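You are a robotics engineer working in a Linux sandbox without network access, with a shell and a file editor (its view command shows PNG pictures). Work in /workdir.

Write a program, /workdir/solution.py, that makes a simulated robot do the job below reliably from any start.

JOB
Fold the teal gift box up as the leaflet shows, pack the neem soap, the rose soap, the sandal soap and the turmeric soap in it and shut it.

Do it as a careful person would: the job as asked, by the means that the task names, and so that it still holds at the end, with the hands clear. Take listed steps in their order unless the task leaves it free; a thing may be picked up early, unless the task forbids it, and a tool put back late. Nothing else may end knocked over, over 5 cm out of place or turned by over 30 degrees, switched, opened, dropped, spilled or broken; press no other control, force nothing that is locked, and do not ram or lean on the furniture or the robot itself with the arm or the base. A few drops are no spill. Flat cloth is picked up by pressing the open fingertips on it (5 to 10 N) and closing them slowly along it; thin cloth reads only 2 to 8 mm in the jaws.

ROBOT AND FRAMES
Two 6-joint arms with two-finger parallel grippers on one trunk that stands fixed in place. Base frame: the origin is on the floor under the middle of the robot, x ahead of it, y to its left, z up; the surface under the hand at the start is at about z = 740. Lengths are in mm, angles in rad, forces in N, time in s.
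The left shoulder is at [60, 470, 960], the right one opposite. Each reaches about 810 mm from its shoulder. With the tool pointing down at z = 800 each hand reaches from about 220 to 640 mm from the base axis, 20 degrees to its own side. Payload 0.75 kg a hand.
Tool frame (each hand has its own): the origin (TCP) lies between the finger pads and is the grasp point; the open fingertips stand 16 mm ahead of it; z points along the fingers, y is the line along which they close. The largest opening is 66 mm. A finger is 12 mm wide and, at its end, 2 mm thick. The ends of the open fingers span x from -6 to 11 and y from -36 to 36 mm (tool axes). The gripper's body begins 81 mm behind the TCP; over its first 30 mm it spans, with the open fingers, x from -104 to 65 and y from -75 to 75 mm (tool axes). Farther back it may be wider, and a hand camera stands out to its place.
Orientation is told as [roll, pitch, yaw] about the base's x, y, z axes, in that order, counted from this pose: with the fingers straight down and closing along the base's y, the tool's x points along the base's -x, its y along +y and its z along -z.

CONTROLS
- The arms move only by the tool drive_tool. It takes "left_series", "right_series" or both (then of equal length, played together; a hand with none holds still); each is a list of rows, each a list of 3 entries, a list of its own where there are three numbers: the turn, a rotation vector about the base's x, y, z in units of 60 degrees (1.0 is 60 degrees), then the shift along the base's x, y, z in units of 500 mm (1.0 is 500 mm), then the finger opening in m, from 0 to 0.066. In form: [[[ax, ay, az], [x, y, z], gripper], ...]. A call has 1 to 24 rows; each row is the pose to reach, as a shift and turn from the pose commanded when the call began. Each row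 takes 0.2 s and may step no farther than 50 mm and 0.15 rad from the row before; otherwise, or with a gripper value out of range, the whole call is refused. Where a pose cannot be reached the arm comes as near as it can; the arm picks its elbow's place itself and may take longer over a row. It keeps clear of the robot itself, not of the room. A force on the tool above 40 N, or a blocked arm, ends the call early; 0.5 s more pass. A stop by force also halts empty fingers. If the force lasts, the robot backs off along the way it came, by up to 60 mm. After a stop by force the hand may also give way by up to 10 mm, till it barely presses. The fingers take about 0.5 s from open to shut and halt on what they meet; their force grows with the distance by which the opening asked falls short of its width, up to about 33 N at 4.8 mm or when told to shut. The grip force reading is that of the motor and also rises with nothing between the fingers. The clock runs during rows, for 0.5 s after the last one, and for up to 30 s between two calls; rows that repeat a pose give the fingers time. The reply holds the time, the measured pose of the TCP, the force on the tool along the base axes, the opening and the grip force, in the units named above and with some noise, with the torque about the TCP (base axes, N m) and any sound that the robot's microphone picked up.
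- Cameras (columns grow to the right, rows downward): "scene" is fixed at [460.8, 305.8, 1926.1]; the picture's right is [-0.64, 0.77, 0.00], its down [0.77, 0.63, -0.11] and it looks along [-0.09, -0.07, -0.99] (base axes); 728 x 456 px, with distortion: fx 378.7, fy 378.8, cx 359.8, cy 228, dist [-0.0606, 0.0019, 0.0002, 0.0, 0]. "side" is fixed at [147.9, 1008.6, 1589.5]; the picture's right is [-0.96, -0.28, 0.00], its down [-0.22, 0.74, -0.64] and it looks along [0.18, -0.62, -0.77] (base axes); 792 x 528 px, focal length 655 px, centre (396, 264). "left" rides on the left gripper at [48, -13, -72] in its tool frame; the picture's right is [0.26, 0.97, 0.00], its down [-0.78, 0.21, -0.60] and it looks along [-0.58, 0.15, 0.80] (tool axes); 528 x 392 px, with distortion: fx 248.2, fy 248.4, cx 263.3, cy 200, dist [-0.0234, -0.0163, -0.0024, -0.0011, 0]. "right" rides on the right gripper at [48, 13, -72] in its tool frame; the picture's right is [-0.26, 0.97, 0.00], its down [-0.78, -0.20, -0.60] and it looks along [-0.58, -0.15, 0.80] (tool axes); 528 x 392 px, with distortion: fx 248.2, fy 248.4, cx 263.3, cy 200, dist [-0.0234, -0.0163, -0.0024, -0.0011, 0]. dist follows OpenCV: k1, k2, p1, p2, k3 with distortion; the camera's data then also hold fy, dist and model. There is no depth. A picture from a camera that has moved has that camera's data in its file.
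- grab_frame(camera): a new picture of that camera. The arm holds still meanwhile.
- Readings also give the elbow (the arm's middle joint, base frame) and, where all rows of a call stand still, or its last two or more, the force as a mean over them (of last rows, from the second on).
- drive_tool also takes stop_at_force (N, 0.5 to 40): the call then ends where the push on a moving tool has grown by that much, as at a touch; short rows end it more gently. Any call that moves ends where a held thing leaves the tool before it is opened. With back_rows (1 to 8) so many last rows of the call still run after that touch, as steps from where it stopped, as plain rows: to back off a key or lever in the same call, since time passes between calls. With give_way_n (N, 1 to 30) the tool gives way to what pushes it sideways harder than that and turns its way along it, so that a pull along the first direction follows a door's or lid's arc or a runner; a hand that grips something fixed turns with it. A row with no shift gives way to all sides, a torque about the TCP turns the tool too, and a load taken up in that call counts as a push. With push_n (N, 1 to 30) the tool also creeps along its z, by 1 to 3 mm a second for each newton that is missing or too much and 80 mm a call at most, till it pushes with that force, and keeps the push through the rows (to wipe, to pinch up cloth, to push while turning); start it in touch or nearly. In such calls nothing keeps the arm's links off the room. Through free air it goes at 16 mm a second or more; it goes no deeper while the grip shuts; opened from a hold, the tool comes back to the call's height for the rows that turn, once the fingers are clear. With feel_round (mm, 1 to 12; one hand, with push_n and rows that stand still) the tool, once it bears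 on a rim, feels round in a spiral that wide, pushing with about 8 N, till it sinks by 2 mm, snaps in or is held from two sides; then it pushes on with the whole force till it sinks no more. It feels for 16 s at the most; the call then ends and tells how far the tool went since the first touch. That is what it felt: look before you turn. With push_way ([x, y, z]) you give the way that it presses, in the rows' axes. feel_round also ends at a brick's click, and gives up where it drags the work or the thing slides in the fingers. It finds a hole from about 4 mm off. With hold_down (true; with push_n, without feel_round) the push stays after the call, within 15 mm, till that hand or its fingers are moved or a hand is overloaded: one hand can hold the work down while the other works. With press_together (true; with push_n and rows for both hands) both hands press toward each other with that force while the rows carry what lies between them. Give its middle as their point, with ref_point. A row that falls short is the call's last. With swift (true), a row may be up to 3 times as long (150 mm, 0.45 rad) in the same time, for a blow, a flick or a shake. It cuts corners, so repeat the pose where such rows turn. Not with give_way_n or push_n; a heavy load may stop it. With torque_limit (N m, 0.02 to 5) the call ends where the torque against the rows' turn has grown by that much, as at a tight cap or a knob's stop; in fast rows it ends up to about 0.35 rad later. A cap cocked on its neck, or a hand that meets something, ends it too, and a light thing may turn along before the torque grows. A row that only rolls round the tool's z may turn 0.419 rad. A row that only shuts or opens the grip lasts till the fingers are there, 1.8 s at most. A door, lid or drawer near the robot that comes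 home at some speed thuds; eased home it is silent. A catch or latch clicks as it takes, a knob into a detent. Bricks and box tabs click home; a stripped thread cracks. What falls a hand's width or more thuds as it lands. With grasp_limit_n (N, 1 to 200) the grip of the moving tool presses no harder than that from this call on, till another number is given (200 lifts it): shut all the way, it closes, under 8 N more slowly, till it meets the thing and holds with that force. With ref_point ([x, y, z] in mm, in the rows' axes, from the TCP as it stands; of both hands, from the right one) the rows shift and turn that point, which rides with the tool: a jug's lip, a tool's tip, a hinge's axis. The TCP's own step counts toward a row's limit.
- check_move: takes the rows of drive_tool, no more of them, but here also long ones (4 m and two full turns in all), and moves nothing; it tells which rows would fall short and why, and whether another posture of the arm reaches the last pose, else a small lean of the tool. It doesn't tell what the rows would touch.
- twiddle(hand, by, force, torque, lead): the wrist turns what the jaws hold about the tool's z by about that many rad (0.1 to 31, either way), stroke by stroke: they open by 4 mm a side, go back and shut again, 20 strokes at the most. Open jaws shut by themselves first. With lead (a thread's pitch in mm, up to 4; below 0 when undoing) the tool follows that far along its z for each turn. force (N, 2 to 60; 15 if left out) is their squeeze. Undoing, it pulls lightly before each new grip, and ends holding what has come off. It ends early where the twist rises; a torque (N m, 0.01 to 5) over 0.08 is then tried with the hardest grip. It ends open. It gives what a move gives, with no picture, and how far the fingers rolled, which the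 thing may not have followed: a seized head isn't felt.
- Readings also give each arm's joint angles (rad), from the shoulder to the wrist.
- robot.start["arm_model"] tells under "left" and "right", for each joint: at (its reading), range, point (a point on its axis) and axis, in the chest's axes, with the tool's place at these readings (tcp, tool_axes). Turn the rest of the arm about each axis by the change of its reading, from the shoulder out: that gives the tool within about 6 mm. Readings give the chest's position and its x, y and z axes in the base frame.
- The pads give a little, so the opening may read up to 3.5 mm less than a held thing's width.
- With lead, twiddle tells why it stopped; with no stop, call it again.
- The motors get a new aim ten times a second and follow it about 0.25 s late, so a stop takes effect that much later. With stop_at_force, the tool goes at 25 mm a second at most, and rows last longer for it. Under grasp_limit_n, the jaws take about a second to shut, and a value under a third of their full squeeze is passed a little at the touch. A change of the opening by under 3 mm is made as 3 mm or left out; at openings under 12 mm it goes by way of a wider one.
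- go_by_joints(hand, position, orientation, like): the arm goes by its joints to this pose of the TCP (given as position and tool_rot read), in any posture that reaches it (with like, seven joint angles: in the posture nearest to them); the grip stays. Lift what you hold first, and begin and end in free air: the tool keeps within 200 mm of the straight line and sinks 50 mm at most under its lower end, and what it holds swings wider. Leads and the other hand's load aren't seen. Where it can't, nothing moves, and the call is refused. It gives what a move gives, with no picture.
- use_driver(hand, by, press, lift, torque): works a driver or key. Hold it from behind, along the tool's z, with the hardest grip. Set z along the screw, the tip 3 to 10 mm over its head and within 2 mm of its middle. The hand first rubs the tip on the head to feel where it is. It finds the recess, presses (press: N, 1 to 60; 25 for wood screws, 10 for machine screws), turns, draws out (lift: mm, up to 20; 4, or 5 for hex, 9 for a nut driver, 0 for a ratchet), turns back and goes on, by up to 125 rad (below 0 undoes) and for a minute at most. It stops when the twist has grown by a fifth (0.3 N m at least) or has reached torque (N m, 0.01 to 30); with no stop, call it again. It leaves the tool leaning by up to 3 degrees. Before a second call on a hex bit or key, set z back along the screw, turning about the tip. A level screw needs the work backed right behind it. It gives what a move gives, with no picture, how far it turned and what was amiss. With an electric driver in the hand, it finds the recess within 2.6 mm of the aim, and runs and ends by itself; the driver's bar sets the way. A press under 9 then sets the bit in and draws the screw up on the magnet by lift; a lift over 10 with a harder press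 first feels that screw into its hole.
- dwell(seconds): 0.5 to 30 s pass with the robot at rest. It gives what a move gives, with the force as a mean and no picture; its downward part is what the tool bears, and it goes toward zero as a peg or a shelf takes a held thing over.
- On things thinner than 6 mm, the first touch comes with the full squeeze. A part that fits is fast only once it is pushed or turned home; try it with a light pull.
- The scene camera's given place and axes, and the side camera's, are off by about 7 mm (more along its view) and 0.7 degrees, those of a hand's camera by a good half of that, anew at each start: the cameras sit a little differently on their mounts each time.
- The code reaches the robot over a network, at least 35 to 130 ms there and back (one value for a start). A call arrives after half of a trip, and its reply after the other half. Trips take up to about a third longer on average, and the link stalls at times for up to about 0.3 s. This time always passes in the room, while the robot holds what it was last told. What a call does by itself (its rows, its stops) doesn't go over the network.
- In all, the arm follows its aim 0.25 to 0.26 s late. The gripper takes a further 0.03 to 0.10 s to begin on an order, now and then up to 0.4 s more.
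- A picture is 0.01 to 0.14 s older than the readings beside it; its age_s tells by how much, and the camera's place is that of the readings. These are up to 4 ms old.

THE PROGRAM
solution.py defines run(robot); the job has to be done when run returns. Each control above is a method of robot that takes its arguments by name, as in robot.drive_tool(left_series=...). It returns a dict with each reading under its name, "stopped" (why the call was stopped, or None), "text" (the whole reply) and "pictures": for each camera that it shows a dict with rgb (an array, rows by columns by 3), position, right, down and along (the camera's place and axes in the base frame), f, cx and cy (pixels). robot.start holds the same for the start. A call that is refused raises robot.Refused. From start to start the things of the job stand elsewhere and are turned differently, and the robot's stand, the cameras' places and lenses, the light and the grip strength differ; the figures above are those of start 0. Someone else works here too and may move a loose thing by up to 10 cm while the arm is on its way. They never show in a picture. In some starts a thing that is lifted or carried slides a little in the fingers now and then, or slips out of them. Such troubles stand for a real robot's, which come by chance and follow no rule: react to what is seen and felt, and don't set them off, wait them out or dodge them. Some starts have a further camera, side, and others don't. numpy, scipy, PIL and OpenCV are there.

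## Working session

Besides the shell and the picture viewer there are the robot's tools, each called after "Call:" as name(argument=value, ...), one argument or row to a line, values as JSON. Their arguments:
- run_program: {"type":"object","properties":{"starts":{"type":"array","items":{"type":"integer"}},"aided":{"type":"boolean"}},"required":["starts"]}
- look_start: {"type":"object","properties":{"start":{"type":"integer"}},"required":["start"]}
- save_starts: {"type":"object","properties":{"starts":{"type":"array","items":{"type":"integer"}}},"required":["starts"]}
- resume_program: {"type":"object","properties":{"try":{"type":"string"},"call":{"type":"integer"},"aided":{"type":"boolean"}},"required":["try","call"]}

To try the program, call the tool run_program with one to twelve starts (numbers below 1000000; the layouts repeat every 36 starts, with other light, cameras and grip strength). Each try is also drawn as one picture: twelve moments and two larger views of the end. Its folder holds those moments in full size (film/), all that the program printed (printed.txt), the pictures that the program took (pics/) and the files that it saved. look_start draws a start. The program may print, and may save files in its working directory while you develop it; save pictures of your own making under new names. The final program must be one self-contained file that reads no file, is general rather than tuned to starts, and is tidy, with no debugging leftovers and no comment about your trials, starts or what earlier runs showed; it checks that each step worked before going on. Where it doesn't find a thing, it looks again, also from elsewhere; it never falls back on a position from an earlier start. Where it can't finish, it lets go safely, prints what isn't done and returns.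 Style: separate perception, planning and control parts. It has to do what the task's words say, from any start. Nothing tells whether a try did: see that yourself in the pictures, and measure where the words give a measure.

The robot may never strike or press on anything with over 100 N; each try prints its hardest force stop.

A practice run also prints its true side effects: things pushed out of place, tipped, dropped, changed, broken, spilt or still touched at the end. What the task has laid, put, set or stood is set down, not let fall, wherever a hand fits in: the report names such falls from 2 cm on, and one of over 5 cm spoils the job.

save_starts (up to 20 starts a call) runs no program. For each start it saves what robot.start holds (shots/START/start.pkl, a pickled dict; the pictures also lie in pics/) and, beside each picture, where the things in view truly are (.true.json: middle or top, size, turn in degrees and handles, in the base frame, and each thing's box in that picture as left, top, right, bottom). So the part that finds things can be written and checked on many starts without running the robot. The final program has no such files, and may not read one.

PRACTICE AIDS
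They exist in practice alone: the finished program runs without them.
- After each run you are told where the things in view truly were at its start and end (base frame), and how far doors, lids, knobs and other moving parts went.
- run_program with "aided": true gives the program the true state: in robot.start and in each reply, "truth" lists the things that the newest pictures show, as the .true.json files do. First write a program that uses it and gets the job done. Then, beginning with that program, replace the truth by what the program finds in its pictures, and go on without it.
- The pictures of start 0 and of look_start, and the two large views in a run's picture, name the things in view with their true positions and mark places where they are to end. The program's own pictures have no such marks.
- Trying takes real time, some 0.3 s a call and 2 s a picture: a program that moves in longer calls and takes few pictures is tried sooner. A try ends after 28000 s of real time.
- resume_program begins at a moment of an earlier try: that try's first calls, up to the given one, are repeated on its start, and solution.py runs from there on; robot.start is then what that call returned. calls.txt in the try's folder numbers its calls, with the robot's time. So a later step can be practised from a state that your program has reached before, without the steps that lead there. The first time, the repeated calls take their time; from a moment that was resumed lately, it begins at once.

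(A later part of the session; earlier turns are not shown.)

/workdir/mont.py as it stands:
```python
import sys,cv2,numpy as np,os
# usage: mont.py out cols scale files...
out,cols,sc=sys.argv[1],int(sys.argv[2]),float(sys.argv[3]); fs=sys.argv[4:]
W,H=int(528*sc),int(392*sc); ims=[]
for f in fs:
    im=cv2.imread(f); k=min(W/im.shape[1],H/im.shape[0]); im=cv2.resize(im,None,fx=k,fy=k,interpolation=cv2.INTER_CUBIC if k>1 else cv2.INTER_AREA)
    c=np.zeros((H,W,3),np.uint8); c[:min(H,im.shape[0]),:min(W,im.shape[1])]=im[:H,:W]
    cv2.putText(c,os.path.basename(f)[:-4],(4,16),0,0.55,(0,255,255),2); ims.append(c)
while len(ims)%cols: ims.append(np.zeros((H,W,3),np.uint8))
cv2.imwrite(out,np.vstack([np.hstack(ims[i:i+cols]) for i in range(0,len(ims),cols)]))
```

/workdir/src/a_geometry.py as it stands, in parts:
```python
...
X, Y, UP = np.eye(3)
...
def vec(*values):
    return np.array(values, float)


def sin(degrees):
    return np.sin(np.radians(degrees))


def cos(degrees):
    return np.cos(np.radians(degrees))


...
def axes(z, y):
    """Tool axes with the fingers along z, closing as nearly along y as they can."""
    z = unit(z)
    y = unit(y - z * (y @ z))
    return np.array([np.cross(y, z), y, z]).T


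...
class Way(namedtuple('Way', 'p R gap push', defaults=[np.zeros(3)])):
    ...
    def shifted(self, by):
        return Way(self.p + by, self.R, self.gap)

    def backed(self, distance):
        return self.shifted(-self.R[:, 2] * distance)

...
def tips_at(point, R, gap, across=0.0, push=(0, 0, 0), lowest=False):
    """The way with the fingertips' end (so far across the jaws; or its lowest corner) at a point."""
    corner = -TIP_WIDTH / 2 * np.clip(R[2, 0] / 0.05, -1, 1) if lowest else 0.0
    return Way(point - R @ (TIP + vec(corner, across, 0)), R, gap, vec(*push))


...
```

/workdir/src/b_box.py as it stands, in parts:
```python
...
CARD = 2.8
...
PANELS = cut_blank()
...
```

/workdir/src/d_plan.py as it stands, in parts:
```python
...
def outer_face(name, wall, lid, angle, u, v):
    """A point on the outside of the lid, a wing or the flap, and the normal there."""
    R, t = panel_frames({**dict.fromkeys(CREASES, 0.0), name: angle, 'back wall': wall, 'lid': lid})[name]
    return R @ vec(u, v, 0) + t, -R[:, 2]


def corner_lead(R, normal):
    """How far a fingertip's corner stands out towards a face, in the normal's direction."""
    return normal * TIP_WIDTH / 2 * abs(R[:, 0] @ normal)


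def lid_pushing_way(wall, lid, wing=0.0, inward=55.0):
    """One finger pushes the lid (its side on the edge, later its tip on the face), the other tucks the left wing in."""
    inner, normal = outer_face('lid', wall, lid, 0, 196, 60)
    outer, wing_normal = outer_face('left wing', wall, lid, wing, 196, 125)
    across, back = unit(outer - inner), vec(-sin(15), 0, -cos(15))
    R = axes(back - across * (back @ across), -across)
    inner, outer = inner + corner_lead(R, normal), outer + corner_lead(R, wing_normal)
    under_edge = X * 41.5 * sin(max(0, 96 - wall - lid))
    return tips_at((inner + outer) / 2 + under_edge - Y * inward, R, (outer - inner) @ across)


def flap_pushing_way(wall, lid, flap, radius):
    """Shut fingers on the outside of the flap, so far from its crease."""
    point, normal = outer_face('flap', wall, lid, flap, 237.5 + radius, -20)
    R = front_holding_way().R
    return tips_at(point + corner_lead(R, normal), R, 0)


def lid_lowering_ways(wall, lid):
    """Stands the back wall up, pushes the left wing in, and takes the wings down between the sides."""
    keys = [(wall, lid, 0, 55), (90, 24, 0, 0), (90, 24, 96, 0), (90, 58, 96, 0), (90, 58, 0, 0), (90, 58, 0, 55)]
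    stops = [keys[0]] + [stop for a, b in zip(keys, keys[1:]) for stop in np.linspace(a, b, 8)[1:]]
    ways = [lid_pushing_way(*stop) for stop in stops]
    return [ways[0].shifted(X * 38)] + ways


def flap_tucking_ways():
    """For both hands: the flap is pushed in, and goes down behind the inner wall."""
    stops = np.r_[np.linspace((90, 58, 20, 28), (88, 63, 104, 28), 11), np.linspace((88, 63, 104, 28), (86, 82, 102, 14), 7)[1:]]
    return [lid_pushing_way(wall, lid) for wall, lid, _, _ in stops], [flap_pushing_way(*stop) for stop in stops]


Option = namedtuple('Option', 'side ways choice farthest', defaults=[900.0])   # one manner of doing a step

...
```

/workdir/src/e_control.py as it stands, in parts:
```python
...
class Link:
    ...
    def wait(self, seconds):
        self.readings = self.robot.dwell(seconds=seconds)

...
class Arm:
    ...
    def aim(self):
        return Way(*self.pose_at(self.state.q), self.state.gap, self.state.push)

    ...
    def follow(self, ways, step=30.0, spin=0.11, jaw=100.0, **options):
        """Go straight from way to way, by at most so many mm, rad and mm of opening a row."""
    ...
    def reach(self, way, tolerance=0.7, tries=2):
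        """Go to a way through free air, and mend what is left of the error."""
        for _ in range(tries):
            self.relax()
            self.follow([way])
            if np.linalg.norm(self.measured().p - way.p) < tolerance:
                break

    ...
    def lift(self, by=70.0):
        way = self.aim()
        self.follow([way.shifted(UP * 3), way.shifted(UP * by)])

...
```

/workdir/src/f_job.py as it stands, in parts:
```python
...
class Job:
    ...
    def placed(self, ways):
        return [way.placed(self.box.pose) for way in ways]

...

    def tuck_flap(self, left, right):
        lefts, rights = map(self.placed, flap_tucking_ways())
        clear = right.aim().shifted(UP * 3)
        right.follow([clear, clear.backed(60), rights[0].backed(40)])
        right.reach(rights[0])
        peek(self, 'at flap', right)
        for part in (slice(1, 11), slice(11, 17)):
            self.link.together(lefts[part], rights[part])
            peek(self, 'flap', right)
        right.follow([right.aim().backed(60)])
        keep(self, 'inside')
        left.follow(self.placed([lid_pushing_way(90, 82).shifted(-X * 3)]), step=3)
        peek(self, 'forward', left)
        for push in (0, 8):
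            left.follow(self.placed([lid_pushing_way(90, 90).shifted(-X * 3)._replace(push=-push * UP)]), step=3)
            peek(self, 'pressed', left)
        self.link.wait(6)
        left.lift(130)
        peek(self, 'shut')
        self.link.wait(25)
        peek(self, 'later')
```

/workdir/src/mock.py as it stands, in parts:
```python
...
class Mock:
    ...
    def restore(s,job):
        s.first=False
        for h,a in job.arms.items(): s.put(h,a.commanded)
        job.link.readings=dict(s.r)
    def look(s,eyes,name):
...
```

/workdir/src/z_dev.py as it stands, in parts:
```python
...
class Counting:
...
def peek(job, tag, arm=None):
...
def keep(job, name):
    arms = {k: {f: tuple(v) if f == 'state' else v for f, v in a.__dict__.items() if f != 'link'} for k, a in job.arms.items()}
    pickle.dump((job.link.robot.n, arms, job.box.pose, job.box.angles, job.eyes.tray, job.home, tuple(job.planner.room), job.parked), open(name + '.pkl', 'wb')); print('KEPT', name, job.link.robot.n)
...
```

```bash
cd /workdir/src; cat z_dev.py y_true.py x_run.py mk.sh mock.py; cat ../camlib.py; ls ../dev ../pics ../shots/0 ../shots/0/pics
```

```text
# ---- development only
import os, pickle, types
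np.set_printoptions(linewidth=220, suppress=True, precision=0)
Room = namedtuple('Room', 'near right stand')
MOCK = lambda r: type(r).__name__ == 'Mock'
NAMES = {n: 'teal gift box ' + n.replace('wing', 'lid wing').replace('flap', 'lid flap') for n in CREASES}
def trace(*a): print(*[round(float(x), 1) if isinstance(x, (float, np.floating)) else x for x in a])
class Counting:
    def __init__(s, robot): s.robot, s.n, s.start, s.verbose, s.F = robot, 0, robot.start, 0, 0
    def __getattr__(s, name):
        def call(**kw):
            r = getattr(s.robot, name)(**kw); s.n += 1
            if name != 'grab_frame':
                t = [l for l in r['text'].split('\n') if any(w in l.lower() for w in ('heard', 'reach'))]
                if getattr(s, 'verbose', 0) == 1 and r['stopped']: print('  stop', s.n, [k for k in kw if 'series' in k], s.F, r['left_force'], r['right_force'])
                s.F = r['left_force'], r['right_force']
                if t or (r['stopped'] and 'left the tool' not in r['stopped']): print('  !!', s.n, (r['stopped'] or '')[:90], t)
            return r
        return call
def truth(link, cam='scene'):
    return {t['name']: t for t in link.robot.grab_frame(camera=cam)['truth']}
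def peek(job, tag, arm=None):
    th = truth(job.link); o = ''
    for cam in getattr(job, 'also', ()): th.update(truth(job.link, cam))
    b = th.get('teal gift box', {})
    if arm: o = f"err {turn(UP, -job.box.pose[2]) @ (arm.measured().p - arm.aim().p)} w {arm.width()}/{arm.state.gap:.0f} grip {arm.grip_force()} F {turn(UP, -job.box.pose[2]) @ job.link.readings[arm.side + '_force']}"
    now = {n: th[f]['now'] for n, f in NAMES.items() if f in th}; seen = job.__dict__.setdefault('shown', {})
    print(job.link.robot.n, tag, o, '|', *[int(v) for v in b.get('centre', [])], b.get('yaw', -90) + 90, ' '.join(''.join(w[0] for w in n.split()) + f'={v:.0f}' for n, v in now.items() if abs(v - seen.get(n, 0)) > 0.9))
    if NAMES['lid'] in th and b and th[NAMES['lid']]['centre'][2] > 750: print('     lid at', turn(UP, -job.box.pose[2]) @ (vec(*th[NAMES['lid']]['centre']) - b['centre']))
    seen.update({n: v for n, v in now.items() if abs(v - seen.get(n, 0)) > 0.9})
class Stop(Exception): pass
def stop(): raise Stop
def keep(job, name):
    arms = {k: {f: tuple(v) if f == 'state' else v for f, v in a.__dict__.items() if f != 'link'} for k, a in job.arms.items()}
    pickle.dump((job.link.robot.n, arms, job.box.pose, job.box.angles, job.eyes.tray, job.home, tuple(job.planner.room), job.parked), open(name + '.pkl', 'wb')); print('KEPT', name, job.link.robot.n)
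def restore(job, path):
    job.link.robot.n, arms, job.box.pose, job.box.angles, job.eyes.tray, job.home, room, job.parked = pickle.load(open(f'/workdir/runs/{path}.pkl', 'rb'))
    job.planner = Planner(Room(*room))
    for k, d in arms.items(): job.arms[k].__dict__.update(d); job.arms[k].state = Arm.State(*d['state'])
    if MOCK(job.link.robot.robot): job.link.robot.robot.restore(job)
def anew(job, n):
    """After restore, at a later call of the same try."""
    job.link.robot.n = n; job.parked = set()
    for a in job.arms.values():
        a.state = a.state._replace(gap=min(WIDEST, a.width()), heading=np.zeros(6)); a.relax()
    job.eyes.look()
class Eyes:
    """True state instead of perception."""
    def __init__(s, link, arms):
        s.link, s.arms = link, arms; s.box = types.SimpleNamespace(pose=vec(0, 0, 0), angles=dict.fromkeys(CREASES, 0.0))
        arms['left'].offsets, arms['right'].offsets = vec(-0.2, 4.6, -10.7, -13.8, -2.5, -27) / 1000, vec(7.3, 4.8, -4.3, -32.9, 12.7, 14) / 1000
        arms['left'].shift, arms['right'].shift = vec(0, 0, 0.5), vec(0, 0, 0.3)
    def look(s, side=None, name=None):
        if MOCK(s.link.robot.robot): return s.link.robot.robot.look(s, name)
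        s.th = th = truth(s.link)
        if side and ('teal gift box' not in th or (name and NAMES[name] not in th)): th.update(truth(s.link, side))
        s.box.angles.update({n: th[f]['now'] for n, f in NAMES.items() if f in th})
        if 'teal gift box' in th: b = th['teal gift box']; s.box.pose = vec(*b['centre'][:2], (b['yaw'] + 180) % 360 - 90)
        if NAMES['lid'] in th and NAMES['back wall'] not in th:
            w = np.arange(0, 95.); z = 741.4 + 48 * sin(w) + 61.5 * sin(w + s.box.angles['lid']); s.box.angles['back wall'] = w[np.argmin(abs(z - th[NAMES['lid']]['centre'][2]))]
        if 'guest soap tray' in th: t = th['guest soap tray']; s.tray = vec(*t['centre'][:2], t['yaw'])
    def look_at_tray(s): s.look()
    def survey(s):
        s.look(); x, y, _ = s.box.pose; return Room(x - 165, y - 560, (x + 130, y + 230))
    def loose_soaps(s):
        s.look()
        if MOCK(s.link.robot.robot): return [s.tray + (45, 50, 0)]
        return [vec(*t['centre'][:2], t['yaw']) for n, t in s.th.items() if n.endswith(' soap') and outside(vec(*t['centre'])[None], s.box.pose, vec(133, 203))[0] > 0]
def run(robot):
    job = Job(Counting(robot))
    restore(job, '063_start9/lidup')
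    job.close_lid(job.arms['left'], job.arms['right'])
#!/bin/sh
cd /workdir/src; cat a_geometry.py b_box.py d_plan.py e_control.py f_job.py z_dev.py y_true.py ${1:-x_run.py} > ../solution.py
import os,sys,pickle,json,glob,runpy,numpy as np
sys.path.insert(0,'/workdir/dev')
import kin as K
from scipy.spatial.transform import Rotation as Rot
class Mock:
    class Refused(Exception): pass
    def __init__(s,n):
        s.start=pickle.load(open(f'/workdir/shots/{n}/start.pkl','rb')); s.th={}
        for f in glob.glob(f'/workdir/shots/{n}/pics/*.true.json'):
            for t in json.load(open(f))['things']: s.th[t['name']]=t
        s.r=dict(s.start); s.r['text']=''; s.t=0; s.calls=0; s.q={h:K.joints(s.r,h) for h in K.SH}; s.first=True; s.gap=99
    def restore(s,job):
        s.first=False
        for h,a in job.arms.items(): s.put(h,a.commanded)
        job.link.readings=dict(s.r)
    def look(s,eyes,name):
        b=eyes.box; a=b.angles
        if s.first:
            t=s.th['teal gift box']; b.pose=np.array([*t['centre'][:2],t['yaw']+90.]); s.first=False
            c=np.mean([v['centre'] for n,v in s.th.items() if n.endswith(' soap')] or [[430,b.pose[1]-340,0]],0); t=s.th.get('guest soap tray',{'centre':c,'yaw':45}); eyes.tray=np.array([*t['centre'][:2],t['yaw']],float)
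        if name is None: return
        if 'ear' in name: a[name]=87
        elif name=='front wall': a[name]=22
        elif name=='lid': a.update({'back wall':30,'lid':1}) if a['lid']<5 else a.update({'back wall':90,'lid':90})
        elif name=='inner wall' and a['front wall']>10: a.update({'front wall':90,'wall top':90,name:90})
        else: a[name]=24 if a[name]<11 else 52 if a[name]<30 else 88 if a[name]<60 else 92
    def put(s,h,q):
        s.q[h]=q; p,R=K.fk(h,q); s.r[h+'_position']=p; s.r[h+'_tool_rot']=Rot.from_matrix(R@K.R0).as_euler('xyz'); s.r[h+'_joint angles']=np.insert(q*K.SG[h],2,0)
    def hull(s,h):
        grid=lambda xs,ys,zs:np.array([[x,y,z] for x in np.linspace(*xs) for y in np.linspace(*ys) for z in np.linspace(*zs)])
        if not hasattr(s,'H'): s.H=np.r_[grid((-37,25,4),(-75,75,9),(-72,-103,3)),grid((40,62,2),(-28,28,4),(-73,-93,2)),grid((-114,-40,5),(-22,22,3),(-96,-145,4)),grid((-35,35,4),(-40,40,4),(-103,-230,7)),grid((-15,15,2),(-40,40,3),(16,-60,4))]
        p,R=K.fk(h,s.q[h]); return p+s.H@R.T
    def drive_tool(s,**kw):
        from scipy.spatial import cKDTree
        for h in K.SH:
            ser=kw.get(h+'_series')
            if not ser: continue
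            assert len(ser)<=24
            p0,R0=K.fk(h,s.q[h]); lp,lR=p0,R0; o='left' if h=='right' else 'right'; T=cKDTree(s.hull(o)); worst=[99,99]
            for a,d,g in ser:
                p=p0+np.array(d)*500; R=Rot.from_rotvec(np.array(a)*np.pi/3).as_matrix()@R0
                assert np.linalg.norm(p-lp)<50 and Rot.from_matrix(R@lR.T).magnitude()<0.15 and 0<=g<=0.066,(p-lp,Rot.from_matrix(R@lR.T).magnitude(),g)
                q=K.ik(h,p,R,s.q[h])
                if K.margin(q)<0: print('MOCK out of reach',h,p,q); continue
                s.put(h,q); lp,lR=p,R; s.r[h+'_width']=max(g*1000,55) if kw.get('grasp_limit_n')==11 else g*1000; P=s.hull(h)
                worst=np.minimum(worst,[T.query(P,distance_upper_bound=60)[0].min(),np.maximum(P[:,0]-183,P[:,2]-830).min()])
            if worst[0]<18 or worst[1]<4: print('MOCK close',h,p,worst)
            n=len(ser)
        s.t+=0.5+0.2*n; s.calls+=1; s.r['time']=s.t; return dict(s.r)
    def dwell(s,seconds): assert 0.5<=seconds<=30; s.t+=seconds; return dict(s.r)
    def grab_frame(s,camera): return {'pictures':s.r['pictures'],'truth':[],'text':''}
if __name__=='__main__':
    os.chdir('/tmp')
    for n in sys.argv[1:]:
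        m=Mock(int(n)); runpy.run_path('/workdir/solution.py')['run'](m); print('mock ok',n,m.calls,'calls',round(m.t),'s')
import numpy as np, cv2, json, pickle
def project(cam,P):
    P=np.asarray(P,float); d=P-np.asarray(cam['position'],float)
    z=d@np.asarray(cam['along']); x=(d@np.asarray(cam['right']))/z; y=(d@np.asarray(cam['down']))/z
    k=cam.get('dist')
    if k is not None:
        k1,k2,p1,p2,k3=k; r2=x*x+y*y; g=1+k1*r2+k2*r2*r2+k3*r2**3
        x,y=x*g+2*p1*x*y+p2*(r2+2*x*x), y*g+p1*(r2+2*y*y)+2*p2*x*y
    return np.stack([cam['f']*x+cam['cx'],cam.get('fy',cam['f'])*y+cam['cy']],-1)
def topview(cam,x0,x1,y0,y1,z,res=1.0):
    xs=np.arange(x1,x0,-res); ys=np.arange(y1,y0,-res)
    X,Y=np.meshgrid(xs,ys,indexing='ij')
    uv=project(cam,np.stack([X,Y,np.full_like(X,z)],-1)).astype(np.float32)
    return cv2.remap(cam['rgb'],uv[...,0],uv[...,1],cv2.INTER_CUBIC)
def load(s): return pickle.load(open(f'/workdir/shots/{s}/start.pkl','rb'))
../dev:
cal.pkl
cal3.pkl
calfit.py
calfit2.py
calfit3.py
carve.py
e10.py
e11.py
e12.py
e13.py
e14.py
e15.py
e16.py
e17.py
e18.py
e19.py
e2.py
e20.py
e21.py
e22.py
e23.py
e24.py
e3.py
e4.py
e5.py
e6.py
e7.py
e8.py
e9.py
fitk.py
fitk2.py
fitk3.py
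fitplay.py
flatfit.py
flex.py
hull.npy
kin.py
lay.py
meas.py
mock.py
mosaic.npy
tops.py
x0.py
x1.py
y0.py
y1.py
y2.py
y3.py
y4.py

../pics:
l0.png
l3.png
m.png
m_scene0.png
m_scene1.png
m_scene2.png
m_side0.png
m_side1.png
m_side2.png
t.png
top.png

../shots/0:
pics
start.pkl

../shots/0/pics:
000_left.json
000_left.png
000_left.true.json
000_right.json
000_right.png
000_right.true.json
000_scene.json
000_scene.png
000_scene.true.json
000_side.json
000_side.png
000_side.true.json
```

View /workdir/start0/pics/000_scene.png

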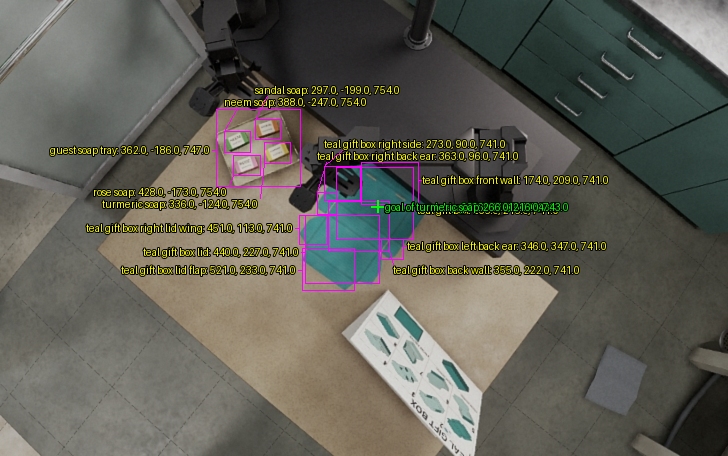

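```bash
cd /workdir/src; sed -i 's/237.5 + radius, -20)/237.5 + radius, -40)/' d_plan.py; sh mk.sh; python3 mock.py 9 | grep -i "mock\|error\|carried\|line"; sed -i 's/inward=55.0/inward=40.0/; s/keys = \[(wall, lid, 0, 55), (90, 24, 0, 0), (90, 24, 96, 0), (90, 58, 96, 0), (90, 58, 0, 0), (90, 58, 0, 55)\]/keys = [(wall, lid, 0, 55), (90, 24, 0, 0), (90, 24, 96, 0), (90, 58, 96, 0), (90, 58, 0, 0), (90, 58, 0, 40)]/' d_plan.py; sh mk.sh; python3 mock.py 9 | grep -i "mock\|error\|carried\|line"
```

```text
MOCK close left [306.   3. 834.] [11. 64.]
MOCK close right [390. -54. 807.] [14. 99.]
mock ok 9 19 calls 64 s
mock ok 9 19 calls 64 s
```

Call:
resume_program(
  try="063_start9",
  call=528,
  aided=true,
)

```text
start 9: the program ran to its end; ended at 1015 s after 47 calls; force stops 0; side effects: soap dish was pushed out of place; picture: runs/064_start9/film.png
truly, at the start (base frame, mm): teal gift box middle [342.0, 49.0, 741.0], turned -95.0 degrees; neem soap middle [480.0, -239.0, 754.0], turned -100.0 degrees; teal gift box inside top [344.0, 49.0, 743.0], turned -95.0 degrees; rose soap middle [399.0, -220.0, 754.0], turned -105.0 degrees; sandal soap middle [457.0, -340.0, 754.0], turned -107.0 degrees; turmeric soap middle [375.0, -321.0, 754.0], turned -101.0 degrees; teal gift box back wall middle [433.0, 41.0, 741.0], turned to 0.0 degrees (shut 90.0, open 0.0); guest soap tray middle [428.0, -280.0, 747.0], turned 167.0 degrees; teal gift box right side middle [331.0, -76.0, 741.0], turned to 0.0 degrees (shut 90.0, open 0.0); teal gift box front wall middle [252.0, 56.0, 741.0], turned to -0.0 degrees (shut 90.0, open 0.0); teal gift box right back ear middle [421.0, -84.0, 741.0], turned to 0.0 degrees (shut 90.0, open 0.0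); teal gift box wall top middle [224.0, 59.0, 741.0], turned to -0.0 degrees (shut 90.0, open 0.0); teal gift box right front ear middle [239.0, -68.0, 741.0], turned to -0.0 degrees (shut 90.0, open 0.0); teal gift box left side middle [353.0, 174.0, 741.0], turned to -0.0 degrees (shut 90.0, open 0.0); teal gift box inner wall middle [198.0, 61.0, 741.0], turned to 0.0 degrees (shut 90.0, open 0.0); teal gift box lid middle [518.0, 34.0, 741.0], turned to 0.0 degrees (shut 90.0, open 0.0)
truly, at the end (base frame, mm): teal gift box middle [337.0, 28.0, 741.0], turned 9.0 degrees; neem soap middle [296.0, -5.0, 753.0], turned -170.0 degrees; teal gift box inside top [337.0, 29.0, 743.0], turned 9.0 degrees; rose soap middle [385.0, 12.0, 753.0], turned 10.0 degrees; sandal soap middle [288.0, 42.0, 753.0], turned -170.0 degrees; turmeric soap middle [379.0, 59.0, 753.0], turned 7.0 degrees; teal gift box lid flap middle [346.0, -29.0, 840.0], turned to 40.4 degrees (shut 90.0, open 0.0); teal gift box wall top middle [347.0, -35.0, 790.0], turned to 90.4 degrees (shut 90.0, open 0.0); teal gift box front wall middle [347.0, -39.0, 766.0], turned to 89.4 degrees (shut 90.0, open 0.0); teal gift box inner wall middle [346.0, -31.0, 766.0], turned to 88.7 degrees (shut 90.0, open 0.0); teal gift box right front ear middle [418.0, -24.0, 765.0], turned to 89.6 degrees (shut 90.0, open 0.0); teal gift box lid middle [334.0, 44.0, 817.0], turned to 69.1 degrees (shut 90.0, open 0.0); teal gift box left lid wing middle [239.0, 18.0, 802.0], turned to 87.1 degrees (shut 90.0, open 0.0); teal gift box right lid wing middle [432.0, 48.0, 802.0], turned to 89.3 degrees (shut 90.0, open 0.0); teal gift box right side middle [437.0, 43.0, 766.0], turned to 90.5 degrees (shut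 90.0, open 0.0); teal gift box left side middle [236.0, 12.0, 766.0], turned to 89.3 degrees (shut 90.0, open 0.0)
truly, parts that move: teal gift box back wall turns from 90 (shut) to 0 (open) degrees: 0 at the start, 0 to 90.5 on the way, 89.8 at the end; teal gift box right side turns from 90 (shut) to 0 (open) degrees: 0 at the start, 0 to 90.7 on the way, 90.5 at the end; teal gift box front wall turns from 90 (shut) to 0 (open) degrees: -0 at the start, -0 to 90.2 on the way, 89.4 at the end; teal gift box right back ear turns from 90 (shut) to 0 (open) degrees: 0 at the start, 0 to 86 on the way, 86 at the end; teal gift box wall top turns from 90 (shut) to 0 (open) degrees: -0 at the start, -0 to 90.4 on the way, 90.4 at the end; teal gift box right front ear turns from 90 (shut) to 0 (open) degrees: -0 at the start, -0 to 89.8 on the way, 89.6 at the end; teal gift box left side turns from 90 (shut) to 0 (open) degrees: -0 at the start, -0 to 90.2 on the way, 89.3 at the end; teal gift box inner wall turns from 90 (shut) to 0 (open) degrees: 0 at the start, 0 to 89 on the way, 88.7 at the end
535 lowering err [ 0. -3. -0.] w 65.0/65 grip 0.0 F [16.  5.  0.] | 340 15 742 95.0 fw=90 wt=90 iw=89 l=19 f=52 ls=90 lbe=90 lw=49 rs=90 rfe=90
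     lid at [ 45.   1. 105.]
538 lowering err [-2.  3.  1.] w 50.5/51 grip 0.9 F [17.  6.  1.] | 340 15 741 95.0 l=22 lw=91
     lid at [ 43.   1. 106.]
541 lowering err [-1.  1.  1.] w 49.0/50 grip 1.4 F [16.  4.  3.] | 340 15 741 95.0 l=35 lw=94
     lid at [30.  1. 99.]
544 lowering err [-2.  1.  2.] w 47.9/48 grip 0.8 F [-2.  2.  7.] | 340 15 741 95.0 l=55 lw=92 rw=89
     lid at [15. -0. 84.]
547 lowering err [-2. -1.  1.] w 65.0/65 grip 0.1 F [15.  8.  2.] | 340 15 741 95.0 bw=90 lw=87
     lid at [15. -0. 83.]
KEPT wings 547
552 at flap err [ 2.  1. -0.] w 0.0/0 grip 8.4 F [-8. 15.  2.] | 340 15 741 95.0 
     lid at [15. -0. 83.]
555 flap err [-0. -2.  3.] w 0.0/0 grip 8.2 F [-11.  11.   7.] | 337 27 741 99.0 l=66 f=72
     lid at [13.  1. 76.]
558 flap err [-1. -2.  2.] w 0.0/0 grip 8.1 F [ 1. -5.  6.] | 337 28 741 99.0 l=78 f=63
     lid at [ 8.  0. 64.]
KEPT inside 559
562 forward err [-2. -4.  3.] w 65.0/65 grip 0.0 F [17.  6.  3.] | 337 28 741 99.0 l=80 f=52
     lid at [ 5.  1. 59.]
565 pressed err [-5. -5.  7.] w 65.0/65 grip 0.1 F [ 2. -0.  8.] | 337 27 741 99.0 l=84 f=45
     lid at [ 5.  1. 54.]
568 pressed err [-5. -5.  4.] w 65.0/65 grip 0.1 F [-5. -4. 11.] | 337 27 741 99.0 l=86 f=32
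     lid at [ 5.  1. 53.]
572 shut  | 337 28 741 99.0 l=69 f=40
     lid at [16.  2. 76.]
575 later  | 337 28 741 99.0 
     lid at [16.  2. 76.]
```

```bash
cd /workdir; ls runs/064_start9 runs/064_start9/film runs/064_start9/pics | head -80
```

```text
runs/064_start9:
calls.txt
film
film.png
inside.pkl
pics
printed.txt
solution.py
wings.pkl

runs/064_start9/film:
00_897s.png
01_945s.png
02_959s.png
03_961s.png
04_963s.png
05_971s.png
06_973s.png
07_978s.png
08_979s.png
09_980s.png
10_1015s.png
11_1015s.png

runs/064_start9/pics:
595_scene.json
595_scene.png
601_scene.json
601_scene.png
602_right.json
602_right.png
604_scene.json
604_scene.png
605_right.json
605_right.png
607_scene.json
607_scene.png
608_right.json
608_right.png
610_scene.json
610_scene.png
611_right.json
611_right.png
613_scene.json
613_scene.png
614_right.json
614_right.png
618_scene.json
618_scene.png
619_right.json
619_right.png
621_scene.json
621_scene.png
622_right.json
622_right.png
624_scene.json
624_scene.png
625_right.json
625_right.png
628_scene.json
628_scene.png
629_right.json
629_right.png
631_scene.json
631_scene.png
632_right.json
632_right.png
634_scene.json
634_scene.png
635_right.json
635_right.png
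638_scene.json
638_scene.png
639_right.json
639_right.png
641_scene.json
641_scene.png
642_right.json
642_right.png
```

View /workdir/runs/064_start9/film.png

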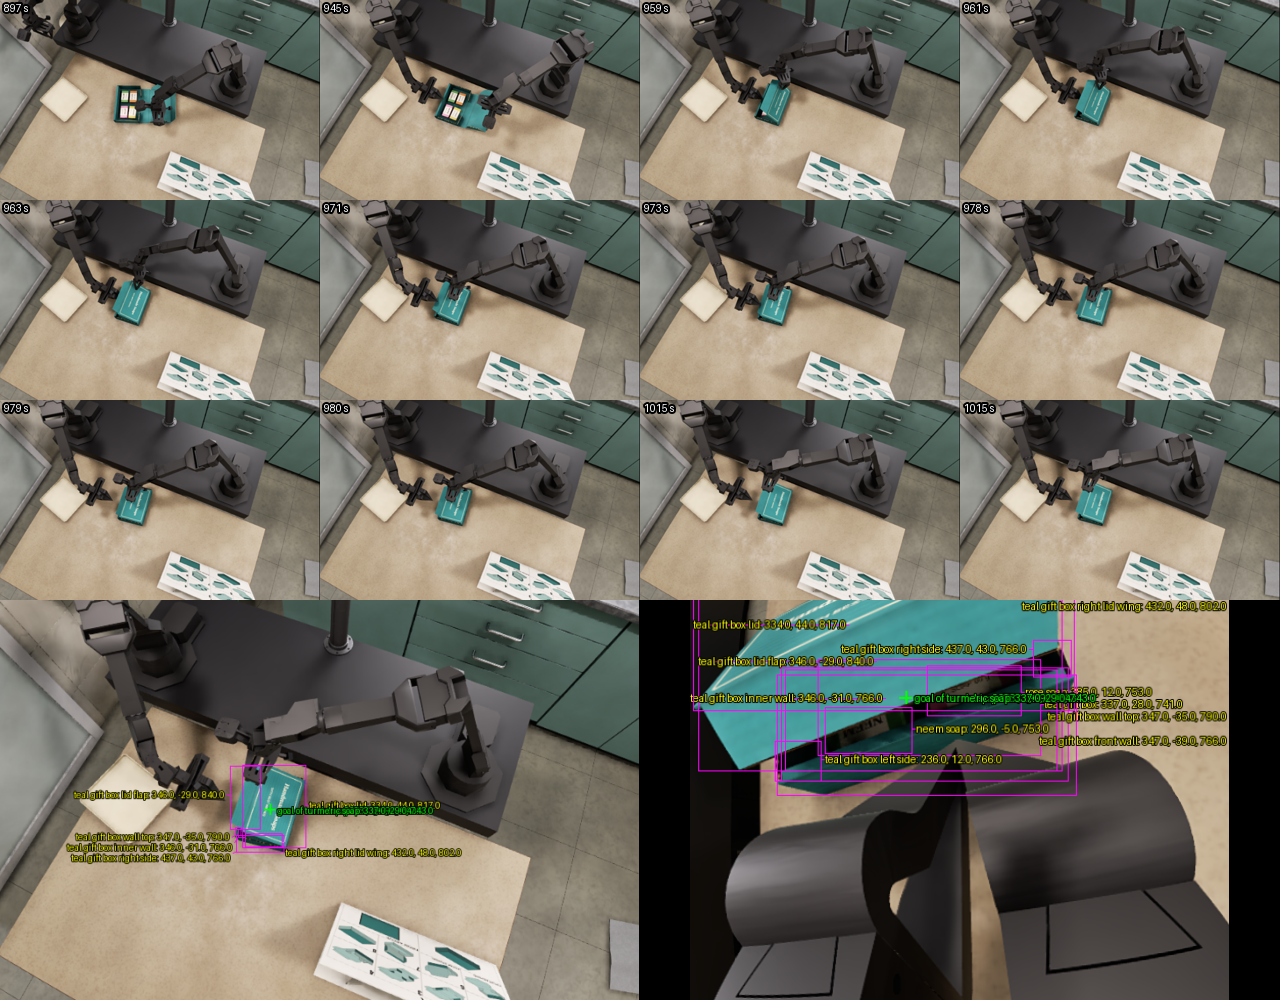

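```bash
cd /workdir/src
python3 - <<'E'
import re
p=open('d_plan.py').read()
a=p.index('def flap_tucking_ways'); b=p.index('Option = namedtuple')
p=p[:a]+'''def backing_way():
    """Open fingers behind the back wall keep it upright, and the box from sliding."""
    R = axes(vec(-sin(30), 0, -cos(30)), -Y)
    return tips_at(PANELS['back wall'].hinge + vec(CARD / 2, 0, 35) + corner_lead(R, X), R, 50)


def flap_tucking_ways(lid, flap):
    """The fingertips bend the flap in, and drag it down behind the inner wall."""
    keys = [(lid, flap), (62, 110), (76, 108)]
    ways = [flap_pushing_way(90, *stop, 26) for a, b in zip(keys, keys[1:]) for stop in np.linspace(a, b, 7)[1:]]
    first = flap_pushing_way(90, lid, flap, 26)
    return [first.shifted(outer_face('flap', 90, lid, flap, 0, 0)[1] * 14), first] + ways


def lid_pressing_way(lid):
    point, normal = outer_face('lid', 90, lid, 0, 215, 0)
    R = axes(vec(sin(20), 0, -cos(20)), -Y)
    return tips_at(point + corner_lead(R, normal), R, 40)


'''+p[b:]
p=p.replace('237.5 + radius, -40)','237.5 + radius, 0)')
open('d_plan.py','w').write(p)
f=open('f_job.py').read()
a=f.index('    def tuck_flap')
f=f[:a]+'''    def tuck_flap(self, left, right):
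        clear = right.aim().shifted(UP * 3)
        right.follow([clear, clear.backed(90)])
        left.follow(self.placed([lid_pushing_way(90, 70)]), step=6)
        self.link.wait(2)
        peek(self, 'deep', left)
        left.lift(50)
        self.eyes.look('right', 'flap')
        peek(self, 'free')
        back = backing_way()
        left.follow(self.placed([back.shifted(vec(25, 0, 70)), back.shifted(X * 12)]))
        left.reach(back.placed(self.box.pose))
        peek(self, 'backed', left); keep(self, 'backed')
        ways = self.placed(flap_tucking_ways(self.box.angles['lid'], self.box.angles['flap']))
        right.follow([ways[0].backed(40)])
        right.reach(ways[0])
        right.follow(ways[1:8], step=8)
        peek(self, 'bent', right)
        right.follow(ways[8:], step=8)
        peek(self, 'down', right)
        right.follow([right.aim().backed(4), right.aim().backed(50)])
        peek(self, 'let', right); keep(self, 'inside')
        right.follow(self.placed([lid_pressing_way(58).backed(10)] + [lid_pressing_way(lid) for lid in (65, 72, 79, 86, 91)]), step=15)
        peek(self, 'pressed', right)
        self.link.wait(5)
        right.lift(100)
        peek(self, 'up')
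        left.follow([left.aim().backed(100)])
        peek(self, 'shut')
        self.link.wait(25)
        peek(self, 'later')
'''
open('f_job.py','w').write(f)
E
cat > x_run.py <<'E'
def run(robot):
    job = Job(Counting(robot))
    restore(job, '064_start9/wings'); job.also = ['right']
    job.tuck_flap(job.arms['left'], job.arms['right'])
E
sh mk.sh; python3 mock.py 9 | grep -i "mock\|error\|carried\|line"
```

```text
MOCK close right [344.  46. 947.] [ 8. 99.]
MOCK close right [339.  41. 939.] [10. 99.]
MOCK close right [351. -52. 824.] [ 8. 93.]
mock ok 9 15 calls 56 s
```

```bash
cd /workdir/src; python3 - <<'E'
m=open('mock.py').read()
m=m.replace("        elif name=='lid':","        elif name=='flap' and a['back wall']>10: a.update({'back wall':90,'lid':60,'flap':50})\n        elif name=='lid':")
open('mock.py','w').write(m)
E
python3 mock.py 9 | grep -i "mock\|error\|carried\|line"
```

```text
mock ok 9 15 calls 52 s
```

Call:
resume_program(
  try="064_start9",
  call=547,
  aided=true,
)

```text
start 9: the program ran to its end; ended at 1023 s after 38 calls; force stops 0; side effects: soap dish was pushed out of place; picture: runs/065_start9/film.png
truly, at the start (base frame, mm): teal gift box middle [342.0, 49.0, 741.0], turned -95.0 degrees; neem soap middle [480.0, -239.0, 754.0], turned -100.0 degrees; teal gift box inside top [344.0, 49.0, 743.0], turned -95.0 degrees; rose soap middle [399.0, -220.0, 754.0], turned -105.0 degrees; sandal soap middle [457.0, -340.0, 754.0], turned -107.0 degrees; turmeric soap middle [375.0, -321.0, 754.0], turned -101.0 degrees; teal gift box back wall middle [433.0, 41.0, 741.0], turned to 0.0 degrees (shut 90.0, open 0.0); guest soap tray middle [428.0, -280.0, 747.0], turned 167.0 degrees; teal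 gift box right side middle [331.0, -76.0, 741.0], turned to 0.0 degrees (shut 90.0, open 0.0); teal gift box front wall middle [252.0, 56.0, 741.0], turned to -0.0 degrees (shut 90.0, open 0.0); teal gift box right back ear middle [421.0, -84.0, 741.0], turned to 0.0 degrees (shut 90.0, open 0.0); teal gift box wall top middle [224.0, 59.0, 741.0], turned to -0.0 degrees (shut 90.0, open 0.0); teal gift box right front ear middle [239.0, -68.0, 741.0], turned to -0.0 degrees (shut 90.0, open 0.0); teal gift box left side middle [353.0, 174.0, 741.0], turned to -0.0 degrees (shut 90.0, open 0.0); teal gift box inner wall middle [198.0, 61.0, 741.0], turned to 0.0 degrees (shut 90.0, open 0.0); teal gift box lid middle [518.0, 34.0, 741.0], turned to 0.0 degrees (shut 90.0, open 0.0)
truly, at the end (base frame, mm): teal gift box middle [343.0, -15.0, 741.0], turned 7.0 degrees; neem soap middle [301.0, -44.0, 753.0], turned -172.0 degrees; teal gift box inside top [343.0, -13.0, 743.0], turned 7.0 degrees; rose soap middle [390.0, -30.0, 753.0], turned 8.0 degrees; sandal soap middle [294.0, 3.0, 753.0], turned -172.0 degrees; turmeric soap middle [385.0, 16.0, 753.0], turned 5.0 degrees; teal gift box lid middle [330.0, 87.0, 840.0], turned to 35.0 degrees (shut 90.0, open 0.0); teal gift box lid flap middle [331.0, 79.0, 914.0], turned to 51.3 degrees (shut 90.0, open 0.0); teal gift box right lid wing middle [429.0, 82.0, 844.0], turned to 89.3 degrees (shut 90.0, open 0.0); teal gift box wall top middle [351.0, -78.0, 790.0], turned to 90.4 degrees (shut 90.0, open 0.0); teal gift box left lid wing middle [225.0, 60.0, 844.0], turned to 53.2 degrees (shut 90.0, open 0.0); teal gift box back wall middle [333.0, 66.0, 760.0], turned to 49.7 degrees (shut 90.0, open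 0.0); teal gift box inner wall middle [350.0, -74.0, 766.0], turned to 88.7 degrees (shut 90.0, open 0.0); teal gift box front wall middle [351.0, -82.0, 766.0], turned to 89.4 degrees (shut 90.0, open 0.0); teal gift box left back ear middle [260.0, 40.0, 766.0], turned to 86.3 degrees (shut 90.0, open 0.0); teal gift box right back ear middle [409.0, 58.0, 765.0], turned to 87.4 degrees (shut 90.0, open 0.0)
truly, parts that move: teal gift box back wall turns from 90 (shut) to 0 (open) degrees: 0 at the start, 0 to 90.5 on the way, 49.7 at the end; teal gift box right side turns from 90 (shut) to 0 (open) degrees: 0 at the start, 0 to 90.5 on the way, 90.5 at the end; teal gift box front wall turns from 90 (shut) to 0 (open) degrees: -0 at the start, -0 to 90.2 on the way, 89.4 at the end; teal gift box right back ear turns from 90 (shut) to 0 (open) degrees: 0 at the start, 0 to 87.8 on the way, 87.4 at the end; teal gift box wall top turns from 90 (shut) to 0 (open) degrees: -0 at the start, -0 to 90.4 on the way, 90.4 at the end; teal gift box right front ear turns from 90 (shut) to 0 (open) degrees: -0 at the start, -0 to -0 on the way, -0 at the end; teal gift box left side turns from 90 (shut) to 0 (open) degrees: -0 at the start, -0 to 89.8 on the way, 89.2 at the end; teal gift box inner wall turns from 90 (shut) to 0 (open) degrees: 0 at the start, 0 to 89 on the way, 88.7 at the end
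552 deep err [-2. -3.  3.] w 65.0/65 grip 0.1 F [13.  5.  4.] | 340 14 741 95.0 fw=89 wt=90 iw=89 bw=90 l=66 f=52 ls=89 lbe=90 lw=87 rw=89
     lid at [10. -1. 73.]
556 free  | 340 14 741 95.0 bw=86 l=50 lw=85
     lid at [26. -0. 92.]
560 backed err [-0. -0.  0.] w 50.2/50 grip 0.3 F [10.  6.  8.] | 343 -13 741 98.0 bw=55 l=36 lbe=87 lw=53 rbe=88
     lid at [ 93.   4. 102.]
KEPT backed 560
566 bent err [ 1. -0. -2.] w 0.0/0 grip 8.6 F [-9. 10.  6.] | 343 -14 741 97.0 rs=90
     lid at [ 93.   4. 102.]
569 down err [ 1.  2. -1.] w 0.0/0 grip 8.2 F [ 3. -4.  5.] | 343 -14 741 97.0 
     lid at [ 93.   4. 102.]
572 let err [ 3.  1. -6.] w 0.0/0 grip 8.3 F [  9. -12.  -9.] | 343 -14 741 97.0 
     lid at [ 93.   4. 102.]
KEPT inside 572
575 pressed err [ 1. -3.  1.] w 40.3/40 grip 0.1 F [ 4. -2.  5.] | 343 -15 741 97.0 
     lid at [ 93.   4. 102.]
579 up  | 343 -15 741 97.0 
     lid at [ 93.   4. 102.]
582 shut  | 343 -15 741 97.0 bw=50
     lid at [103.   4.  99.]
585 later  | 343 -15 741 97.0 
     lid at [103.   4.  99.]
```

```bash
cd /workdir/src
python3 - <<'E'
p=open('d_plan.py').read()
p=p.replace('237.5 + radius, 0)','237.5 + radius, FLAP_PUSH)').replace('vec(CARD / 2, 0, 35)','vec(CARD / 2, FLAP_PUSH, 35)')
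p=p.replace('def flap_pushing_way','FLAP_PUSH = -40.0   # where along the flap it is pushed\n\n\ndef flap_pushing_way')
p=p.replace("keys = [(lid, flap), (62, 110), (76, 108)]","keys = [(lid, flap), (63, 110), (76, 108)]")
open('d_plan.py','w').write(p)
f=open('f_job.py').read()
a=f.index('    def tuck_flap'); b=f.index("        right.follow(ways[1:8]")
f=f[:a]+'''    def tuck_flap(self, left, right):
        ways = self.placed(flap_tucking_ways(61, self.box.angles['flap'] + 3))
        clear = right.aim().shifted(UP * 3)
        right.follow([clear, clear.backed(70), ways[0].backed(40)])
        right.reach(ways[0])
        right.follow(ways[1:2], step=6)
        peek(self, 'on flap', right)
        back = backing_way()
        left.lift(20)
        left.follow(self.placed([back.shifted(vec(25, 0, 70)), back.shifted(X * 12)]))
        left.reach(back.placed(self.box.pose))
        peek(self, 'backed', left); keep(self, 'backed')
'''+f[b:].replace("ways[1:8]","ways[2:8]")
open('f_job.py','w').write(f)
E
sed -i "s/; job.also = \['right'\]/; job.also = ['right']; job.box.angles['flap'] = 52/" x_run.py
sh mk.sh; python3 mock.py 9 | grep -i "mock\|error\|carried\|line"
```

```text
mock ok 9 14 calls 49 s
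```

Call:
resume_program(
  try="064_start9",
  call=547,
  aided=true,
)

```text
start 9: the program ran to its end; ended at 1020 s after 34 calls; force stops 0; side effects: soap dish was pushed out of place; picture: runs/066_start9/film.png
truly, at the start (base frame, mm): teal gift box middle [342.0, 49.0, 741.0], turned -95.0 degrees; neem soap middle [480.0, -239.0, 754.0], turned -100.0 degrees; teal gift box inside top [344.0, 49.0, 743.0], turned -95.0 degrees; rose soap middle [399.0, -220.0, 754.0], turned -105.0 degrees; sandal soap middle [457.0, -340.0, 754.0], turned -107.0 degrees; turmeric soap middle [375.0, -321.0, 754.0], turned -101.0 degrees; teal gift box back wall middle [433.0, 41.0, 741.0], turned to 0.0 degrees (shut 90.0, open 0.0); guest soap tray middle [428.0, -280.0, 747.0], turned 167.0 degrees; teal gift box right side middle [331.0, -76.0, 741.0], turned to 0.0 degrees (shut 90.0, open 0.0); teal gift box front wall middle [252.0, 56.0, 741.0], turned to -0.0 degrees (shut 90.0, open 0.0); teal gift box right back ear middle [421.0, -84.0, 741.0], turned to 0.0 degrees (shut 90.0, open 0.0); teal gift box wall top middle [224.0, 59.0, 741.0], turned to -0.0 degrees (shut 90.0, open 0.0); teal gift box right front ear middle [239.0, -68.0, 741.0], turned to -0.0 degrees (shut 90.0, open 0.0); teal gift box left side middle [353.0, 174.0, 741.0], turned to -0.0 degrees (shut 90.0, open 0.0); teal gift box inner wall middle [198.0, 61.0, 741.0], turned to 0.0 degrees (shut 90.0, open 0.0); teal gift box lid middle [518.0, 34.0, 741.0], turned to 0.0 degrees (shut 90.0, open 0.0)
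truly, at the end (base frame, mm): teal gift box middle [342.0, 7.0, 741.0], turned 4.0 degrees; neem soap middle [299.0, -20.0, 753.0], turned -175.0 degrees; teal gift box inside top [342.0, 8.0, 743.0], turned 4.0 degrees; rose soap middle [389.0, -10.0, 753.0], turned 5.0 degrees; sandal soap middle [295.0, 27.0, 753.0], turned -174.0 degrees; turmeric soap middle [386.0, 38.0, 753.0], turned 3.0 degrees; teal gift box lid flap middle [335.0, 108.0, 913.0], turned to 54.3 degrees (shut 90.0, open 0.0); teal gift box lid middle [334.0, 113.0, 839.0], turned to 32.3 degrees (shut 90.0, open 0.0); teal gift box right lid wing middle [432.0, 103.0, 844.0], turned to 89.3 degrees (shut 90.0, open 0.0); teal gift box wall top middle [347.0, -57.0, 790.0], turned to 90.4 degrees (shut 90.0, open 0.0); teal gift box back wall middle [336.0, 89.0, 760.0], turned to 49.3 degrees (shut 90.0, open 0.0); teal gift box right back ear middle [411.0, 77.0, 765.0], turned to 87.3 degrees (shut 90.0, open 0.0); teal gift box inner wall middle [347.0, -53.0, 766.0], turned to 88.7 degrees (shut 90.0, open 0.0); teal gift box left lid wing middle [228.0, 91.0, 844.0], turned to 53.2 degrees (shut 90.0, open 0.0); teal gift box left back ear middle [263.0, 66.0, 766.0], turned to 86.3 degrees (shut 90.0, open 0.0); teal gift box right side middle [443.0, 14.0, 766.0], turned to 90.5 degrees (shut 90.0, open 0.0)
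truly, parts that move: teal gift box back wall turns from 90 (shut) to 0 (open) degrees: 0 at the start, 0 to 90.5 on the way, 49.3 at the end; teal gift box right side turns from 90 (shut) to 0 (open) degrees: 0 at the start, 0 to 90.5 on the way, 90.5 at the end; teal gift box front wall turns from 90 (shut) to 0 (open) degrees: -0 at the start, -0 to 90.2 on the way, 89.4 at the end; teal gift box right back ear turns from 90 (shut) to 0 (open) degrees: 0 at the start, 0 to 88.5 on the way, 87.3 at the end; teal gift box wall top turns from 90 (shut) to 0 (open) degrees: -0 at the start, -0 to 90.4 on the way, 90.4 at the end; teal gift box right front ear turns from 90 (shut) to 0 (open) degrees: -0 at the start, -0 to -0 on the way, -0 at the end; teal gift box left side turns from 90 (shut) to 0 (open) degrees: -0 at the start, -0 to 89.3 on the way, 89.2 at the end; teal gift box inner wall turns from 90 (shut) to 0 (open) degrees: 0 at the start, 0 to 88.7 on the way, 88.7 at the end
553 on flap err [1. 0. 2.] w 0.0/0 grip 8.4 F [-11.  12.   6.] | 340 15 741 95.0 fw=89 wt=90 iw=89 bw=90 l=55 f=72 ls=89 lw=87 rs=90 rw=89
     lid at [15. -0. 83.]
559 backed err [-1.  1. -0.] w 50.2/50 grip 0.2 F [-8. -6. -5.] | 340 15 741 95.0 
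     lid at [16. -0. 83.]
KEPT backed 559
562 bent err [-2. -2.  2.] w 0.0/0 grip 8.3 F [-13.  12.   6.] | 341 17 741 96.0 bw=85 l=63 f=99
     lid at [18.  1. 81.]
565 down err [1. 3. 2.] w 0.0/0 grip 7.8 F [ 3. -4.  5.] | 342 7 741 94.0 bw=70 l=33 f=54 lbe=88 lw=53 rbe=88
     lid at [ 69.   0. 106.]
568 let err [ 3.  2. -5.] w 0.0/0 grip 8.1 F [ 10. -14. -10.] | 342 7 741 94.0 
     lid at [ 69.   0. 106.]
KEPT inside 568
571 pressed err [1. 3. 3.] w 40.3/40 grip 0.1 F [ 4. -3.  6.] | 342 7 741 94.0 
     lid at [ 69.   0. 106.]
575 up  | 342 7 741 94.0 
     lid at [ 69.   0. 106.]
578 shut  | 342 7 741 94.0 bw=49 rbe=87
     lid at [106.   1.  98.]
581 later  | 342 7 741 94.0 lbe=86
     lid at [106.   1.  98.]
```

```bash
cd /workdir; ls runs/066_start9/pics/*right.png | head -5; python3 mont.py /tmp/m.png 2 1 $(ls runs/066_start9/pics/*right.png | head -4); grep -n "" runs/066_start9/calls.txt | sed -n 548,566p | cut -c1-200
```

```text
runs/066_start9/pics/617_right.png
runs/066_start9/pics/623_right.png
runs/066_start9/pics/629_right.png
runs/066_start9/pics/632_right.png
runs/066_start9/pics/635_right.png
548:548 968.6 s drive_tool
549:549 969.5 s drive_tool
550:550 970.3 s drive_tool
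551:551 971.5 s drive_tool
552:552 971.6 s grab_frame
553:553 971.6 s grab_frame
554:554 972.6 s drive_tool
555:555 974.8 s drive_tool
556:556 975.6 s drive_tool
557:557 976.4 s drive_tool
558:558 976.5 s grab_frame
559:559 976.6 s grab_frame
560:560 978.4 s drive_tool
561:561 978.4 s grab_frame
562:562 978.5 s grab_frame
563:563 980.3 s drive_tool
564:564 980.3 s grab_frame
565:565 980.4 s grab_frame
566:566 981.6 s drive_tool
```

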